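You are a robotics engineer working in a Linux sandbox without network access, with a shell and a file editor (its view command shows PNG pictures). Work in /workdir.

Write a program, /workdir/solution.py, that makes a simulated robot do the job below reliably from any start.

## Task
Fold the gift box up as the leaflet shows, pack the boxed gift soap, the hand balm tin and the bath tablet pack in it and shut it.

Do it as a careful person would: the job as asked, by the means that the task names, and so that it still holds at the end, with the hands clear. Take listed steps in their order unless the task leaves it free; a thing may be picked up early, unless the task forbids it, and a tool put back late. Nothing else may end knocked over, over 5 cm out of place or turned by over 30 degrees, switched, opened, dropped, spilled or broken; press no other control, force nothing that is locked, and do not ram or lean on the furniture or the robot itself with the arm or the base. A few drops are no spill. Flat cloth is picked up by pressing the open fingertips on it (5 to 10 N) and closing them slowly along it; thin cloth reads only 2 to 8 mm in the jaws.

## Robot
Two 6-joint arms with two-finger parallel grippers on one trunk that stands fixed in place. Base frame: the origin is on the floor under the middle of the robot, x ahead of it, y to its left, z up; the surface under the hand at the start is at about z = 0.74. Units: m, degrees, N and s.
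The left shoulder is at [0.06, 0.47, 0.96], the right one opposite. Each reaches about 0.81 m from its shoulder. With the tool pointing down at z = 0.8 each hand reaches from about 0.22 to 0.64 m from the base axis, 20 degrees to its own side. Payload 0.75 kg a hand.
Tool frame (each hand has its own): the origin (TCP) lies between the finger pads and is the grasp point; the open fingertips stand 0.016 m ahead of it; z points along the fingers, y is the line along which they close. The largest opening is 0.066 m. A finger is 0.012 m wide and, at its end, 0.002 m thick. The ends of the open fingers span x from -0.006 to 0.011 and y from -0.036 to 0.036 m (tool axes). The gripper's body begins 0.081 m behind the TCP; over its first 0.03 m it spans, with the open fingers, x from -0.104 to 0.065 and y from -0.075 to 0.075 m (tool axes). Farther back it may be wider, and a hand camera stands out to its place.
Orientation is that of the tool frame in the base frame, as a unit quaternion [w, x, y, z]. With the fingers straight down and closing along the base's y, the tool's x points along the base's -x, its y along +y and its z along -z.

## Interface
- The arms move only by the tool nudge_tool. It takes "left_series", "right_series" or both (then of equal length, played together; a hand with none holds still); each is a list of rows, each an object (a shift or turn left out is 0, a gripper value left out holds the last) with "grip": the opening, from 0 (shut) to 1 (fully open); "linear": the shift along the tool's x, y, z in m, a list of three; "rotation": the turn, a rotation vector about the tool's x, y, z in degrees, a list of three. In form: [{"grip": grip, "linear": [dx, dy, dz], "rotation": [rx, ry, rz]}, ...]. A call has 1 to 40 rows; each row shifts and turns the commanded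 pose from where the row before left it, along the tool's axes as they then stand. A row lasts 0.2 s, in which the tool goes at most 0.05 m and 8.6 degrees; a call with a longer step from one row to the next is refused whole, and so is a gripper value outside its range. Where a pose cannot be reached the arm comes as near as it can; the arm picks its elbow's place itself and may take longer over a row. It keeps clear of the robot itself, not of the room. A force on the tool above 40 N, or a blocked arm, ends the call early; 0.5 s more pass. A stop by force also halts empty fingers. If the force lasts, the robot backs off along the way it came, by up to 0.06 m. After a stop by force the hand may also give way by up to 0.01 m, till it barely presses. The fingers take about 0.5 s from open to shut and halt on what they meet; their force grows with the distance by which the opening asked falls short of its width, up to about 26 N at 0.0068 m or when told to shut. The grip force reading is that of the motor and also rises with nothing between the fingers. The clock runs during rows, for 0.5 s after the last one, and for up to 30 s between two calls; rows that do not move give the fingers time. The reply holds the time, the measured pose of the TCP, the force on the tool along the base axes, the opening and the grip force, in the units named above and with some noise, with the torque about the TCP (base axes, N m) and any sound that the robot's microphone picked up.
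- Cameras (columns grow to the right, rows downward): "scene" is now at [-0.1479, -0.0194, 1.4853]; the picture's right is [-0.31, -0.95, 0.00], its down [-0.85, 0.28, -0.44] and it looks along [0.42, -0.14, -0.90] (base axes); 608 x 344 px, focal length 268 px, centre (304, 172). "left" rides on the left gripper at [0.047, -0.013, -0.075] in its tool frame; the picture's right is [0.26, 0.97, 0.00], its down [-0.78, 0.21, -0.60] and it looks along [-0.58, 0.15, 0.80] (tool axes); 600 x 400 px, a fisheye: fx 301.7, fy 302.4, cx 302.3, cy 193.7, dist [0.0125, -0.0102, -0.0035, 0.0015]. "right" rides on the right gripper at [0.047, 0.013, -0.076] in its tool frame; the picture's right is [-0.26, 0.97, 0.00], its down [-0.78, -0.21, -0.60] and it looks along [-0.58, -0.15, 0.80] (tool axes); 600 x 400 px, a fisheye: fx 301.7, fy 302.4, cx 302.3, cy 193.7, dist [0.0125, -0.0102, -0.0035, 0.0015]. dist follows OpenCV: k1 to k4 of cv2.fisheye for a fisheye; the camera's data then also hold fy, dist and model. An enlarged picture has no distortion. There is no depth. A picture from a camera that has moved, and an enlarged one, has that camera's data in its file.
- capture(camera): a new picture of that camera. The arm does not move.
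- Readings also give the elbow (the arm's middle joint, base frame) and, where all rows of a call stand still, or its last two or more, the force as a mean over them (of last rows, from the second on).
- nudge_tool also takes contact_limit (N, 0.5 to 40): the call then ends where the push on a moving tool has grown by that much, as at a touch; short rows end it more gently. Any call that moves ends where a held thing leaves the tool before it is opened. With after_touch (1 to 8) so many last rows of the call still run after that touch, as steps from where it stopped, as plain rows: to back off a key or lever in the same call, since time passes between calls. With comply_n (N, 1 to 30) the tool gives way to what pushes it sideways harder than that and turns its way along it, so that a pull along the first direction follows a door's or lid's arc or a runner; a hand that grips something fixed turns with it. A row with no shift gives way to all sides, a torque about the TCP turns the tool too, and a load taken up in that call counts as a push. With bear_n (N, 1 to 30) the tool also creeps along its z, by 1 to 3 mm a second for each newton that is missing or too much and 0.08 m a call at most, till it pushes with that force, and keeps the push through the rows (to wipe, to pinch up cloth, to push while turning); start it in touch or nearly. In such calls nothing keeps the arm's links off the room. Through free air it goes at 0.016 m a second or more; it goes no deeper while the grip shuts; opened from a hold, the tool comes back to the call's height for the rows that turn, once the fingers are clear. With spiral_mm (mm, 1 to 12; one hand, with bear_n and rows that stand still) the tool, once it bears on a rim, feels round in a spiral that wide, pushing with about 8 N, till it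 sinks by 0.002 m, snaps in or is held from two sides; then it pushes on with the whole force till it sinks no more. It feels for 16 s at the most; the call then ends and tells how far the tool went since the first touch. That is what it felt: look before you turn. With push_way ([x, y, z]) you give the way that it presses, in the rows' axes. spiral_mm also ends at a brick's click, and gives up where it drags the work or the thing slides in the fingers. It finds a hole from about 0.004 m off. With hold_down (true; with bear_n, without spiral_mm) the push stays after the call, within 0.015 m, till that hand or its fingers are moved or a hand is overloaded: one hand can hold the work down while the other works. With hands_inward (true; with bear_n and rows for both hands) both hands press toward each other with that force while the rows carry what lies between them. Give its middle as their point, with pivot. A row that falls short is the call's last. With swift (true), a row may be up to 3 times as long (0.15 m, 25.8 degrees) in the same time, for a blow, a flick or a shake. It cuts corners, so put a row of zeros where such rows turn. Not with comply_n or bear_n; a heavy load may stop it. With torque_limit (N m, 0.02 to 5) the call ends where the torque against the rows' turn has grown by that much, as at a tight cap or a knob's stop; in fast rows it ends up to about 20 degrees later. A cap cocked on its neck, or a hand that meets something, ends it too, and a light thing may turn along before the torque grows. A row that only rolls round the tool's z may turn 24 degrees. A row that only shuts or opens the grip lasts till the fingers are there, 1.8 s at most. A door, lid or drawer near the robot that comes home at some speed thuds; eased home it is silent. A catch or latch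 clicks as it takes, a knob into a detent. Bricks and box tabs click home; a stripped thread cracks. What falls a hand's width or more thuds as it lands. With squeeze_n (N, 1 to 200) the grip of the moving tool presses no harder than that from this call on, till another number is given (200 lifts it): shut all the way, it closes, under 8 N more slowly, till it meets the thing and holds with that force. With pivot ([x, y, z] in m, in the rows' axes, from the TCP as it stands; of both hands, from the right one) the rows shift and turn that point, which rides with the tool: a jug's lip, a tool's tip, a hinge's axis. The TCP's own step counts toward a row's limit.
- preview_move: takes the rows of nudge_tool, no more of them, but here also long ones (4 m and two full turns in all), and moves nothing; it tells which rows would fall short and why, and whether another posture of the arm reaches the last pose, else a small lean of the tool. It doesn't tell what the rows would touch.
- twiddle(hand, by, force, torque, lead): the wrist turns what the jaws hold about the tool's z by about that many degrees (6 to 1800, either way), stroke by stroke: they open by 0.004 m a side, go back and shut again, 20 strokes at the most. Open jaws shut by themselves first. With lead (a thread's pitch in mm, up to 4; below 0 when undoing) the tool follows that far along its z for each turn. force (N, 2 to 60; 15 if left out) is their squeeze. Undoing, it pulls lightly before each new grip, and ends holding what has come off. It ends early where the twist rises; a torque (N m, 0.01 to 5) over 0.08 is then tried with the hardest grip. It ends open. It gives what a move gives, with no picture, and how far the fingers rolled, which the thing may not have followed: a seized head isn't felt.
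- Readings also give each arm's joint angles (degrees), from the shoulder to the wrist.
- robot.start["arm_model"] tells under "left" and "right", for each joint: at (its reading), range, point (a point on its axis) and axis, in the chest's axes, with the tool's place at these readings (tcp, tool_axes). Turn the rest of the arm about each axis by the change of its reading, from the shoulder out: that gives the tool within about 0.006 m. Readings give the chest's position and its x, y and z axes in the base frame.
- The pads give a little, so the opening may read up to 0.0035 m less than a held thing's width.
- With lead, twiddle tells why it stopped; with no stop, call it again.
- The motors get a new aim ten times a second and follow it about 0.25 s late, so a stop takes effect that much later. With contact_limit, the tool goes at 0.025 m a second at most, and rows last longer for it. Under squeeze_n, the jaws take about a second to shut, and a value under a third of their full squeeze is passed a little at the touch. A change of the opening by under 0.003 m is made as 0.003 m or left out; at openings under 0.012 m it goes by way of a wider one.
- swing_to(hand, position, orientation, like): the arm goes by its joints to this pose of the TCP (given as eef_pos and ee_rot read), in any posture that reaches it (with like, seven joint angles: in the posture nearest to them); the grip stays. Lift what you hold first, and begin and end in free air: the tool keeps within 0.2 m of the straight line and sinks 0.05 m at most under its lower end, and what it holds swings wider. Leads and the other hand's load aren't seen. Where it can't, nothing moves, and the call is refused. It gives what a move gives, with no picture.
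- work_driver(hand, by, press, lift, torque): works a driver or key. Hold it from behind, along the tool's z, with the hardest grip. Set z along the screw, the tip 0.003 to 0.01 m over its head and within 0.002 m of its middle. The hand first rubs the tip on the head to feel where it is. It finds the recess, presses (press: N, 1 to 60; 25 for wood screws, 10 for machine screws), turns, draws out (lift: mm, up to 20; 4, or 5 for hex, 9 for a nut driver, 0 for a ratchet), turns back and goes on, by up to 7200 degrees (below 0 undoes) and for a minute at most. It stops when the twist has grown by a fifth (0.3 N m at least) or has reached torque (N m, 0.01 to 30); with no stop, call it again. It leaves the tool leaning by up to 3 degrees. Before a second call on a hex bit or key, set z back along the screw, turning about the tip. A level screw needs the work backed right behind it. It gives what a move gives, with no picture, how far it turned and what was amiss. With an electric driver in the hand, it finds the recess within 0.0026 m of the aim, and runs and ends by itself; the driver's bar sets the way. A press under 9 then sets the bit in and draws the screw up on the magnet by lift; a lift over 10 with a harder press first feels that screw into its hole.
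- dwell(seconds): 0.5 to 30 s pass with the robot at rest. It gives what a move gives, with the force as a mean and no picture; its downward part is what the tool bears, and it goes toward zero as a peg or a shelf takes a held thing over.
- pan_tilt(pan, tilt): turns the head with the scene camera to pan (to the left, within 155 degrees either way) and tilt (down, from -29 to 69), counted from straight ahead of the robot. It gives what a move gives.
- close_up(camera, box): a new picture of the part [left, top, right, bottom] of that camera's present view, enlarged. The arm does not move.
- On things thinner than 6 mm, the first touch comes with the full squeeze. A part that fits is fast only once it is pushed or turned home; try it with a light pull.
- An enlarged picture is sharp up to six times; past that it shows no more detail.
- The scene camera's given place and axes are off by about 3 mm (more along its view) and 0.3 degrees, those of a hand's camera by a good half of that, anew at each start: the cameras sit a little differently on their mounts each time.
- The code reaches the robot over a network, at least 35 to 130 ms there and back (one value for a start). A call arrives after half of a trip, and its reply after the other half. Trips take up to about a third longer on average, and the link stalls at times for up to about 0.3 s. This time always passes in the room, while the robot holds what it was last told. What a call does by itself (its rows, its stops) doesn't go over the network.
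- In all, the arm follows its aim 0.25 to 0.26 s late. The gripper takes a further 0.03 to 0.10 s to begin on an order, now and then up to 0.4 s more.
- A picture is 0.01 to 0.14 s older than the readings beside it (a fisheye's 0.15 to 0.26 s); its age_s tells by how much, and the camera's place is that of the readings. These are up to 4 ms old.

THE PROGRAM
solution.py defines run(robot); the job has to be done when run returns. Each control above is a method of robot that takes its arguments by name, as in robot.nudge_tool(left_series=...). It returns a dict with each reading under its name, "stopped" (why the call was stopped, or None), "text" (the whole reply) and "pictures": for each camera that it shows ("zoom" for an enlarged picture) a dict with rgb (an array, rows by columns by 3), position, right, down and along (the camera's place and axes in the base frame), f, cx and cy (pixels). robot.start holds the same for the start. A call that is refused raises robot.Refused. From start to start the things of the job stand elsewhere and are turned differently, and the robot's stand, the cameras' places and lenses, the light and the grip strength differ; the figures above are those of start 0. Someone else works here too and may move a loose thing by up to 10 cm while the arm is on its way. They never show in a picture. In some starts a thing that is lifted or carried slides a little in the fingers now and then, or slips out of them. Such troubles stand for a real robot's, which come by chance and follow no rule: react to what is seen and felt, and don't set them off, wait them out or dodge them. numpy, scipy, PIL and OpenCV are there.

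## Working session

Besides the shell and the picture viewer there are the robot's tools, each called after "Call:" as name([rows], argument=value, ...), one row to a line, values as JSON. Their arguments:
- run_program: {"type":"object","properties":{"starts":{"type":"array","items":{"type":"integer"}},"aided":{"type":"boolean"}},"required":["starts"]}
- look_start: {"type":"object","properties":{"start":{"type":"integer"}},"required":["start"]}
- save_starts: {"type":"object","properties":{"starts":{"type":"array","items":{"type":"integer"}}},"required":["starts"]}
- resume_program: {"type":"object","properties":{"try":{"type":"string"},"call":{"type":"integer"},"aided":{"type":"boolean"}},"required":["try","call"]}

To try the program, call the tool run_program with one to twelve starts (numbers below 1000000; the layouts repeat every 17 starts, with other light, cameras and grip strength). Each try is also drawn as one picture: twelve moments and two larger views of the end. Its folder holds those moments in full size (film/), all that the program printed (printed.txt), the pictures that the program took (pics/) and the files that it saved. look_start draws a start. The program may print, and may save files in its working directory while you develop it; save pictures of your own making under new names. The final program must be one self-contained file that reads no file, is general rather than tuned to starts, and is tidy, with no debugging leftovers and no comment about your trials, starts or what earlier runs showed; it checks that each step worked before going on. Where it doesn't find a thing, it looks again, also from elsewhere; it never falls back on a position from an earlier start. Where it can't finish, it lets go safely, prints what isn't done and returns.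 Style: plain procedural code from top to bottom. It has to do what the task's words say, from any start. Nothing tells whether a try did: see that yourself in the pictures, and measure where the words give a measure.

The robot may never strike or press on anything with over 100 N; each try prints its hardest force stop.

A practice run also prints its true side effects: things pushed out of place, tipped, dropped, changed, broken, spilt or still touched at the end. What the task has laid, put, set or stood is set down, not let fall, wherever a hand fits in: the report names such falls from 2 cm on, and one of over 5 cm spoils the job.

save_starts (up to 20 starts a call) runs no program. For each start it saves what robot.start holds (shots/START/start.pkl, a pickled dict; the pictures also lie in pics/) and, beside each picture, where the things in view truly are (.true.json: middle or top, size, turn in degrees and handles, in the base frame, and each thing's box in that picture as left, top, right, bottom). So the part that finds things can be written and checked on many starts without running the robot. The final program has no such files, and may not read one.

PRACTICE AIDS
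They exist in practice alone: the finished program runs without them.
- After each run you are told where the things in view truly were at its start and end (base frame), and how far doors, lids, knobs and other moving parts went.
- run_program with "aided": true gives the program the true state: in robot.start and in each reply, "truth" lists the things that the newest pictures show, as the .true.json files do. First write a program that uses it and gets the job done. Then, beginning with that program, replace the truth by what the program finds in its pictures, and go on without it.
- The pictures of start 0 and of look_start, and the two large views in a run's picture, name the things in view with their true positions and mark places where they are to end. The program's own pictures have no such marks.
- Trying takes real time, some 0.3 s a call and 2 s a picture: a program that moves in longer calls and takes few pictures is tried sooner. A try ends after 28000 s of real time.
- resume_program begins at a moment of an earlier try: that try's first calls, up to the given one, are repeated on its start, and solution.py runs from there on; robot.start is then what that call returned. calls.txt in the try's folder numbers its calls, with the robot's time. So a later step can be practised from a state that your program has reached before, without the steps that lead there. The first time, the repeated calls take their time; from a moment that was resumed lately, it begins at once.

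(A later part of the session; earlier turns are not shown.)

Call:
run_program(starts=[19,21,22,24,29,31], aided=true)

```text
start 19: the program ran to its end; ended at 1019 s after 594 calls; force stops 0; side effects: none; picture: runs/063_start19/film.png
truly, at the start (base frame, m): gift box middle [0.354, 0.102, 0.741], turned 14.0 degrees; boxed gift soap middle [0.263, -0.189, 0.751], turned 111.0 degrees; gift box inside top [0.353, 0.104, 0.743], turned 14.0 degrees; hand balm tin middle [0.387, -0.298, 0.75], turned 64.0 degrees; bath tablet pack middle [0.572, -0.225, 0.75], turned 180.0 degrees; gift box left side middle [0.244, 0.074, 0.741], turned to -0.0 degrees (shut 90.0, open 0.0); gift box left front ear middle [0.271, -0.03, 0.741], turned to -0.0 degrees (shut 90.0, open 0.0); gift box front wall middle [0.381, -0.003, 0.741], turned to -0.0 degrees (shut 90.0, open 0.0); gift box left back ear middle [0.218, 0.178, 0.741], turned to 0.0 degrees (shut 90.0, open 0.0); gift box inner wall middle [0.395, -0.06, 0.741], turned to -0.0 degrees (shut 90.0, open 0.0); gift box wall top middle [0.388, -0.032, 0.741], turned to -0.0 degrees (shut 90.0, open 0.0); gift box back wall middle [0.327, 0.207, 0.741], turned to -0.0 degrees (shut 90.0, open 0.0); gift box right side middle [0.463, 0.13, 0.741], turned to -0.0 degrees (shut 90.0, open 0.0); gift box right front ear middle [0.49, 0.026, 0.741], turned to -0.0 degrees (shut 90.0, open 0.0); gift box right back ear middle [0.437, 0.234, 0.741], turned to 0.0 degrees (shut 90.0, open 0.0); gift box left lid wing middle [0.201, 0.285, 0.741], turned to 0.0 degrees (shut 90.0, open 0.0)
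truly, at the end (base frame, m): gift box middle [0.374, 0.029, 0.742], turned -5.0 degrees; boxed gift soap middle [0.268, -0.247, 0.751], turned 111.0 degrees; gift box inside top [0.374, 0.03, 0.743], turned -5.0 degrees; hand balm tin middle [0.387, -0.298, 0.75], turned 64.0 degrees; bath tablet pack middle [0.572, -0.225, 0.75], turned 180.0 degrees; gift box lid flap middle [0.4, 0.337, 0.742], turned to 0.0 degrees (shut 90.0, open 0.0); gift box left lid wing middle [0.29, 0.251, 0.742], turned to 0.1 degrees (shut 90.0, open 0.0); gift box lid middle [0.392, 0.239, 0.741], turned to 0.0 degrees (shut 90.0, open 0.0); gift box right lid wing middle [0.494, 0.234, 0.742], turned to 0.1 degrees (shut 90.0, open 0.0); gift box left back ear middle [0.324, 0.114, 0.768], turned to 84.4 degrees (shut 90.0, open 0.0); gift box back wall middle [0.383, 0.137, 0.741], turned to -0.0 degrees (shut 90.0, open 0.0); gift box right back ear middle [0.438, 0.105, 0.768], turned to 83.8 degrees (shut 90.0, open 0.0)
truly, parts that move: gift box left side turns from 90 (shut) to 0 (open) degrees: -0 at the start, -0 to 153.6 on the way, 89.7 at the end; gift box left front ear turns from 90 (shut) to 0 (open) degrees: -0 at the start, -54.7 to 148.2 on the way, 89.6 at the end; gift box front wall turns from 90 (shut) to 0 (open) degrees: -0 at the start, -0 to 90.5 on the way, 89.5 at the end; gift box left back ear turns from 90 (shut) to 0 (open) degrees: 0 at the start, -54.6 to 146.1 on the way, 84.4 at the end; gift box inner wall turns from 90 (shut) to 0 (open) degrees: -0 at the start, -0 to 109.7 on the way, 95.5 at the end; gift box wall top turns from 90 (shut) to 0 (open) degrees: -0 at the start, -0 to 97 on the way, 83.7 at the end; gift box back wall turns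 from 90 (shut) to 0 (open) degrees: -0 at the start, -1.2 to 0.6 on the way, -0 at the end; gift box right side turns from 90 (shut) to 0 (open) degrees: -0 at the start, -0 to 158 on the way, 89.2 at the end

start 21: the program ran to its end; ended at 1200 s after 688 calls; force stops 0; side effects: none; picture: runs/063_start21/film.png
truly, at the start (base frame, m): gift box middle [0.427, 0.158, 0.741], turned 24.0 degrees; boxed gift soap middle [0.305, -0.139, 0.751], turned 32.0 degrees; gift box inside top [0.426, 0.159, 0.743], turned 24.0 degrees; hand balm tin middle [0.549, -0.092, 0.75], turned -13.0 degrees; bath tablet pack middle [0.427, -0.269, 0.75], turned 9.0 degrees; gift box left side middle [0.324, 0.111, 0.741], turned to -0.0 degrees (shut 90.0, open 0.0); gift box left back ear middle [0.28, 0.209, 0.741], turned to 0.0 degrees (shut 90.0, open 0.0); gift box back wall middle [0.383, 0.256, 0.741], turned to -0.0 degrees (shut 90.0, open 0.0); gift box left front ear middle [0.368, 0.013, 0.741], turned to -0.0 degrees (shut 90.0, open 0.0); gift box front wall middle [0.471, 0.059, 0.741], turned to -0.0 degrees (shut 90.0, open 0.0); gift box left lid wing middle [0.246, 0.311, 0.741], turned to 0.0 degrees (shut 90.0, open 0.0); gift box lid middle [0.341, 0.35, 0.741], turned to 0.0 degrees (shut 90.0, open 0.0); gift box wall top middle [0.484, 0.031, 0.741], turned to -0.0 degrees (shut 90.0, open 0.0); gift box right side middle [0.53, 0.204, 0.741], turned to -0.0 degrees (shut 90.0, open 0.0); gift box right back ear middle [0.486, 0.302, 0.741], turned to 0.0 degrees (shut 90.0, open 0.0); gift box inner wall middle [0.496, 0.005, 0.741], turned to -0.0 degrees (shut 90.0, open 0.0)
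truly, at the end (base frame, m): gift box middle [0.322, -0.026, 0.741], turned -8.0 degrees; boxed gift soap middle [0.354, -0.007, 0.754], turned 168.0 degrees; gift box inside top [0.322, -0.025, 0.743], turned -8.0 degrees; hand balm tin middle [0.289, 0.005, 0.753], turned -20.0 degrees; bath tablet pack middle [0.3, -0.053, 0.753], turned -9.0 degrees; gift box wall top middle [0.311, -0.104, 0.795], turned to 89.6 degrees (shut 90.0, open 0.0); gift box front wall middle [0.31, -0.107, 0.768], turned to 89.5 degrees (shut 90.0, open 0.0); gift box right front ear middle [0.367, -0.112, 0.768], turned to 89.6 degrees (shut 90.0, open 0.0); gift box inner wall middle [0.311, -0.1, 0.768], turned to 89.6 degrees (shut 90.0, open 0.0); gift box lid flap middle [0.312, -0.096, 0.774], turned to 87.7 degrees (shut 90.0, open 0.0); gift box left front ear middle [0.254, -0.096, 0.768], turned to 89.6 degrees (shut 90.0, open 0.0); gift box left back ear middle [0.277, 0.06, 0.768], turned to 89.5 degrees (shut 90.0, open 0.0)
truly, parts that move: gift box left side turns from 90 (shut) to 0 (open) degrees: -0 at the start, -0 to 155.4 on the way, 89.7 at the end; gift box left back ear turns from 90 (shut) to 0 (open) degrees: 0 at the start, -60.7 to 145.6 on the way, 89.5 at the end; gift box back wall turns from 90 (shut) to 0 (open) degrees: -0 at the start, -0.9 to 90.5 on the way, 90.3 at the end; gift box left front ear turns from 90 (shut) to 0 (open) degrees: -0 at the start, -60.8 to 149.3 on the way, 89.6 at the end; gift box front wall turns from 90 (shut) to 0 (open) degrees: -0 at the start, -0 to 90.5 on the way, 89.5 at the end; gift box left lid wing turns from 90 (shut) to 0 (open) degrees: 0 at the start, 0 to 166.6 on the way, 97.9 at the end; gift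 box lid turns from 90 (shut) to 0 (open) degrees: 0 at the start, -5.5 to 92.2 on the way, 92 at the end; gift box wall top turns from 90 (shut) to 0 (open) degrees: -0 at the start, -0 to 96.8 on the way, 89.6 at the end

start 22: the program ran to its end; ended at 1027 s after 599 calls; force stops 0; side effects: none; picture: runs/063_start22/film.png
truly, at the start (base frame, m): gift box middle [0.288, 0.135, 0.741], turned 2.0 degrees; boxed gift soap middle [0.311, -0.141, 0.751], turned 177.0 degrees; gift box inside top [0.288, 0.137, 0.743], turned 2.0 degrees; hand balm tin middle [0.437, -0.065, 0.75], turned -41.0 degrees; bath tablet pack middle [0.535, -0.107, 0.75], turned -155.0 degrees; gift box right back ear middle [0.398, 0.246, 0.741], turned to 0.0 degrees (shut 90.0, open 0.0); gift box right lid wing middle [0.384, 0.353, 0.741], turned to 0.0 degrees (shut 90.0, open 0.0); gift box right side middle [0.401, 0.139, 0.741], turned to -0.0 degrees (shut 90.0, open 0.0); leaflet middle [0.634, 0.259, 0.873], turned -73.0 degrees; gift box back wall middle [0.285, 0.243, 0.741], turned to -0.0 degrees (shut 90.0, open 0.0); gift box lid middle [0.282, 0.346, 0.741], turned to 0.0 degrees (shut 90.0, open 0.0); gift box inner wall middle [0.293, -0.032, 0.741], turned to -0.0 degrees (shut 90.0, open 0.0); gift box wall top middle [0.292, -0.003, 0.741], turned to -0.0 degrees (shut 90.0, open 0.0); gift box front wall middle [0.291, 0.027, 0.741], turned to -0.0 degrees (shut 90.0, open 0.0); gift box right front ear middle [0.404, 0.031, 0.741], turned to -0.0 degrees (shut 90.0, open 0.0); gift box lid flap middle [0.279, 0.445, 0.741], turned to 0.0 degrees (shut 90.0, open 0.0)
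truly, at the end (base frame, m): gift box middle [0.39, 0.022, 0.742], turned -3.0 degrees; boxed gift soap middle [0.274, -0.234, 0.751], turned 177.0 degrees; gift box inside top [0.39, 0.024, 0.743], turned -3.0 degrees; hand balm tin middle [0.349, -0.33, 0.75], turned -40.0 degrees; bath tablet pack middle [0.461, -0.249, 0.75], turned -155.0 degrees; gift box lid flap middle [0.405, 0.332, 0.742], turned to 0.0 degrees (shut 90.0, open 0.0); gift box left lid wing middle [0.298, 0.241, 0.742], turned to 0.1 degrees (shut 90.0, open 0.0); gift box lid middle [0.4, 0.233, 0.741], turned to -0.0 degrees (shut 90.0, open 0.0); gift box right lid wing middle [0.503, 0.232, 0.742], turned to 0.1 degrees (shut 90.0, open 0.0); gift box left back ear middle [0.337, 0.107, 0.768], turned to 82.8 degrees (shut 90.0, open 0.0); gift box back wall middle [0.395, 0.13, 0.741], turned to -0.0 degrees (shut 90.0, open 0.0); leaflet middle [0.641, 0.258, 0.873], turned -74.0 degrees; gift box right back ear middle [0.451, 0.101, 0.768], turned to 84.3 degrees (shut 90.0, open 0.0)
truly, parts that move: gift box right back ear turns from 90 (shut) to 0 (open) degrees: 0 at the start, -63.6 to 145.9 on the way, 84.3 at the end; gift box right lid wing turns from 90 (shut) to 0 (open) degrees: 0 at the start, 0 to 0.1 on the way, 0.1 at the end; gift box right side turns from 90 (shut) to 0 (open) degrees: -0 at the start, -0 to 157.2 on the way, 89.8 at the end; gift box back wall turns from 90 (shut) to 0 (open) degrees: -0 at the start, -1.1 to 0.6 on the way, -0 at the end; gift box lid turns from 90 (shut) to 0 (open) degrees: 0 at the start, 0 to 0.1 on the way, -0 at the end; gift box inner wall turns from 90 (shut) to 0 (open) degrees: -0 at the start, -0 to 110.1 on the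 way, 96.5 at the end; gift box wall top turns from 90 (shut) to 0 (open) degrees: -0 at the start, -0 to 97.1 on the way, 82.7 at the end; gift box front wall turns from 90 (shut) to 0 (open) degrees: -0 at the start, -0 to 90.5 on the way, 89.5 at the end

start 24: the program ran to its end; ended at 1095 s after 625 calls; force stops 0; side effects: none; picture: runs/063_start24/film.png
truly, at the start (base frame, m): gift box middle [0.336, 0.16, 0.741], turned -8.0 degrees; boxed gift soap middle [0.311, -0.268, 0.751], turned -115.0 degrees; gift box inside top [0.336, 0.162, 0.743], turned -8.0 degrees; hand balm tin middle [0.322, -0.125, 0.75], turned 97.0 degrees; bath tablet pack middle [0.397, -0.135, 0.75], turned 84.0 degrees; gift box inner wall middle [0.312, -0.006, 0.741], turned to -0.0 degrees (shut 90.0, open 0.0); gift box front wall middle [0.321, 0.053, 0.741], turned to -0.0 degrees (shut 90.0, open 0.0); gift box left front ear middle [0.209, 0.069, 0.741], turned to -0.0 degrees (shut 90.0, open 0.0); gift box wall top middle [0.316, 0.023, 0.741], turned to -0.0 degrees (shut 90.0, open 0.0); gift box left side middle [0.224, 0.176, 0.741], turned to -0.0 degrees (shut 90.0, open 0.0); gift box right front ear middle [0.433, 0.038, 0.741], turned to -0.0 degrees (shut 90.0, open 0.0); gift box right side middle [0.448, 0.145, 0.741], turned to -0.0 degrees (shut 90.0, open 0.0); gift box left back ear middle [0.239, 0.282, 0.741], turned to 0.0 degrees (shut 90.0, open 0.0); gift box back wall middle [0.351, 0.268, 0.741], turned to -0.0 degrees (shut 90.0, open 0.0); gift box right back ear middle [0.462, 0.251, 0.741], turned to 0.0 degrees (shut 90.0, open 0.0); leaflet middle [0.601, 0.233, 0.873], turned -89.0 degrees
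truly, at the end (base frame, m): gift box middle [0.375, 0.045, 0.742], turned -4.0 degrees; boxed gift soap middle [0.311, -0.268, 0.751], turned -115.0 degrees; gift box inside top [0.375, 0.047, 0.743], turned -4.0 degrees; hand balm tin middle [0.387, -0.369, 0.75], turned 101.0 degrees; bath tablet pack middle [0.427, -0.248, 0.75], turned 84.0 degrees; gift box lid flap middle [0.395, 0.354, 0.742], turned to 0.0 degrees (shut 90.0, open 0.0); gift box left lid wing middle [0.287, 0.266, 0.742], turned to 0.1 degrees (shut 90.0, open 0.0); gift box lid middle [0.389, 0.256, 0.742], turned to -0.0 degrees (shut 90.0, open 0.0); gift box right lid wing middle [0.491, 0.253, 0.742], turned to 0.1 degrees (shut 90.0, open 0.0); gift box left back ear middle [0.323, 0.13, 0.768], turned to 84.3 degrees (shut 90.0, open 0.0); gift box back wall middle [0.382, 0.154, 0.742], turned to 0.0 degrees (shut 90.0, open 0.0); leaflet middle [0.614, 0.233, 0.873], turned -91.0 degrees; gift box right back ear middle [0.437, 0.123, 0.768], turned to 83.8 degrees (shut 90.0, open 0.0)
truly, parts that move: gift box inner wall turns from 90 (shut) to 0 (open) degrees: -0 at the start, -0 to 109.5 on the way, 95.4 at the end; gift box front wall turns from 90 (shut) to 0 (open) degrees: -0 at the start, -0 to 90.5 on the way, 89.5 at the end; gift box left front ear turns from 90 (shut) to 0 (open) degrees: -0 at the start, -59.8 to 148.8 on the way, 89.6 at the end; gift box wall top turns from 90 (shut) to 0 (open) degrees: -0 at the start, -0 to 96.7 on the way, 83.8 at the end; gift box left side turns from 90 (shut) to 0 (open) degrees: -0 at the start, -0 to 155.1 on the way, 89.8 at the end; gift box right front ear turns from 90 (shut) to 0 (open) degrees: -0 at the start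, -64.7 to 148.6 on the way, 89.6 at the end; gift box right side turns from 90 (shut) to 0 (open) degrees: -0 at the start, -0 to 156.7 on the way, 89.9 at the end; gift box left back ear turns from 90 (shut) to 0 (open) degrees: 0 at the start, -59.7 to 146 on the way, 84.3 at the end

start 29: the program ran to its end; ended at 1182 s after 701 calls; force stops 0; side effects: none; picture: runs/063_start29/film.png
truly, at the start (base frame, m): gift box middle [0.415, 0.059, 0.741], turned 35.0 degrees; boxed gift soap middle [0.433, -0.231, 0.751], turned 111.0 degrees; gift box inside top [0.414, 0.06, 0.743], turned 35.0 degrees; hand balm tin middle [0.339, -0.325, 0.75], turned -60.0 degrees; bath tablet pack middle [0.343, -0.187, 0.75], turned 66.0 degrees; gift box left side middle [0.322, -0.006, 0.741], turned to -0.0 degrees (shut 90.0, open 0.0); gift box left back ear middle [0.261, 0.083, 0.741], turned to 0.0 degrees (shut 90.0, open 0.0); gift box back wall middle [0.354, 0.148, 0.741], turned to -0.0 degrees (shut 90.0, open 0.0); gift box left front ear middle [0.384, -0.094, 0.741], turned to -0.0 degrees (shut 90.0, open 0.0); gift box front wall middle [0.477, -0.03, 0.741], turned to -0.0 degrees (shut 90.0, open 0.0); gift box right side middle [0.508, 0.124, 0.741], turned to -0.0 degrees (shut 90.0, open 0.0); gift box wall top middle [0.494, -0.054, 0.741], turned to -0.0 degrees (shut 90.0, open 0.0); gift box right back ear middle [0.447, 0.212, 0.741], turned to 0.0 degrees (shut 90.0, open 0.0); gift box left lid wing middle [0.209, 0.177, 0.741], turned to 0.0 degrees (shut 90.0, open 0.0); gift box lid middle [0.295, 0.233, 0.741], turned to 0.0 degrees (shut 90.0, open 0.0); gift box inner wall middle [0.511, -0.079, 0.741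], turned to -0.0 degrees (shut 90.0, open 0.0)
truly, at the end (base frame, m): gift box middle [0.334, -0.03, 0.741], turned -9.0 degrees; boxed gift soap middle [0.362, -0.009, 0.754], turned 169.0 degrees; gift box inside top [0.335, -0.028, 0.743], turned -9.0 degrees; gift box wall top middle [0.323, -0.107, 0.795], turned to 89.7 degrees (shut 90.0, open 0.0); gift box front wall middle [0.322, -0.111, 0.768], turned to 89.5 degrees (shut 90.0, open 0.0); gift box right front ear middle [0.379, -0.116, 0.768], turned to 89.6 degrees (shut 90.0, open 0.0); gift box inner wall middle [0.323, -0.104, 0.768], turned to 89.5 degrees (shut 90.0, open 0.0); gift box left front ear middle [0.266, -0.099, 0.768], turned to 89.6 degrees (shut 90.0, open 0.0); gift box lid flap middle [0.324, -0.1, 0.766], turned to 88.1 degrees (shut 90.0, open 0.0)
truly, parts that move: gift box left side turns from 90 (shut) to 0 (open) degrees: -0 at the start, -0 to 153.2 on the way, 89.5 at the end; gift box left back ear turns from 90 (shut) to 0 (open) degrees: 0 at the start, -53.3 to 144.8 on the way, 90 at the end; gift box back wall turns from 90 (shut) to 0 (open) degrees: -0 at the start, -1.1 to 90.5 on the way, 90.4 at the end; gift box left front ear turns from 90 (shut) to 0 (open) degrees: -0 at the start, -53.3 to 149.7 on the way, 89.6 at the end; gift box front wall turns from 90 (shut) to 0 (open) degrees: -0 at the start, -0 to 90.5 on the way, 89.5 at the end; gift box right side turns from 90 (shut) to 0 (open) degrees: -0 at the start, -0 to 157 on the way, 89.5 at the end; gift box wall top turns from 90 (shut) to 0 (open) degrees: -0 at the start, -0 to 97.1 on the way, 89.7 at the end; gift box right back ear turns from 90 (shut) to 0 (open) degrees: 0 at the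 start, -62.7 to 144.7 on the way, 90 at the end

start 31: the program ran to its end; ended at 1167 s after 695 calls; force stops 0; side effects: none; picture: runs/063_start31/film.png
truly, at the start (base frame, m): gift box middle [0.271, 0.22, 0.741], turned -18.0 degrees; boxed gift soap middle [0.319, -0.089, 0.751], turned 72.0 degrees; gift box inside top [0.271, 0.222, 0.743], turned -18.0 degrees; hand balm tin middle [0.544, -0.024, 0.75], turned 69.0 degrees; bath tablet pack middle [0.462, 0.086, 0.75], turned 164.0 degrees; gift box right front ear middle [0.345, 0.083, 0.741], turned to -0.0 degrees (shut 90.0, open 0.0); gift box inner wall middle [0.219, 0.061, 0.741], turned to -0.0 degrees (shut 90.0, open 0.0); gift box wall top middle [0.228, 0.089, 0.741], turned to -0.0 degrees (shut 90.0, open 0.0); gift box right back ear middle [0.412, 0.288, 0.741], turned to 0.0 degrees (shut 90.0, open 0.0); gift box front wall middle [0.237, 0.117, 0.741], turned to -0.0 degrees (shut 90.0, open 0.0); gift box back wall middle [0.304, 0.323, 0.741], turned to -0.0 degrees (shut 90.0, open 0.0); gift box right side middle [0.378, 0.185, 0.741], turned to -0.0 degrees (shut 90.0, open 0.0); gift box right lid wing middle [0.435, 0.393, 0.741], turned to 0.0 degrees (shut 90.0, open 0.0); gift box lid middle [0.336, 0.421, 0.741], turned to 0.0 degrees (shut 90.0, open 0.0); gift box left back ear middle [0.197, 0.358, 0.741], turned to 0.0 degrees (shut 90.0, open 0.0); leaflet middle [0.663, 0.291, 0.873], turned -79.0 degrees
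truly, at the end (base frame, m): gift box middle [0.328, -0.032, 0.741], turned -9.0 degrees; gift box inside top [0.328, -0.031, 0.743], turned -9.0 degrees; hand balm tin middle [0.292, 0.002, 0.753], turned 61.0 degrees; bath tablet pack middle [0.298, -0.056, 0.753], turned -8.0 degrees; gift box wall top middle [0.316, -0.11, 0.795], turned to 90.4 degrees (shut 90.0, open 0.0); gift box front wall middle [0.316, -0.113, 0.768], turned to 89.5 degrees (shut 90.0, open 0.0); gift box right front ear middle [0.373, -0.119, 0.768], turned to 89.6 degrees (shut 90.0, open 0.0); gift box inner wall middle [0.317, -0.106, 0.768], turned to 88.8 degrees (shut 90.0, open 0.0); gift box lid flap middle [0.317, -0.102, 0.774], turned to 88.0 degrees (shut 90.0, open 0.0); leaflet middle [0.663, 0.291, 0.873], turned -79.0 degrees
truly, parts that move: gift box right front ear turns from 90 (shut) to 0 (open) degrees: -0 at the start, -68.2 to 144.2 on the way, 89.6 at the end; gift box inner wall turns from 90 (shut) to 0 (open) degrees: -0 at the start, -0 to 109.3 on the way, 88.8 at the end; gift box wall top turns from 90 (shut) to 0 (open) degrees: -0 at the start, -0 to 96.5 on the way, 90.4 at the end; gift box right back ear turns from 90 (shut) to 0 (open) degrees: 0 at the start, -62.5 to 145.4 on the way, 89.9 at the end; gift box front wall turns from 90 (shut) to 0 (open) degrees: -0 at the start, -0 to 90.5 on the way, 89.5 at the end; gift box back wall turns from 90 (shut) to 0 (open) degrees: -0 at the start, -1.1 to 90.5 on the way, 87.6 at the end; gift box right side turns from 90 (shut) to 0 (open) degrees: -0 at the start, -0 to 157.7 on the way, 89.5 at the end; gift box right lid wing turns from 90 (shut) to 0 (open) degrees: 0 at the start, 0 to 172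 on the way, 93.1 at the end
```

```bash
cd /workdir && ls && ls dev && wc -l dev/*.py && dev/lg 063 19 "==== raising the back" | head -80
```

```text
__pycache__
dev
mk
old
pics
runs
shots
solution.py
start0
tmp
aided.py
base0.py
dbg.py
dry.py
ed.py
folds.py
hands.py
kin.py
kin0.py
lg
lib.py
model.py
motion.py
room.py
setup.py
sheet.py
show.py
steps.py
tdraw.py
tgift.py
things.py
track.py
tseq.py
ttrack.py
vision.py
x_full.py
x_t.py
    36 dev/aided.py
    30 dev/base0.py
    67 dev/dbg.py
   125 dev/dry.py
     4 dev/ed.py
   485 dev/folds.py
   179 dev/hands.py
   108 dev/kin.py
    11 dev/kin0.py
    12 dev/lib.py
    98 dev/model.py
   174 dev/motion.py
    96 dev/room.py
    46 dev/setup.py
    13 dev/sheet.py
    19 dev/show.py
   203 dev/steps.py
     8 dev/tdraw.py
    10 dev/tgift.py
   134 dev/things.py
   186 dev/track.py
    45 dev/tseq.py
    23 dev/ttrack.py
   190 dev/vision.py
    17 dev/x_full.py
     5 dev/x_t.py
  2324 total
```

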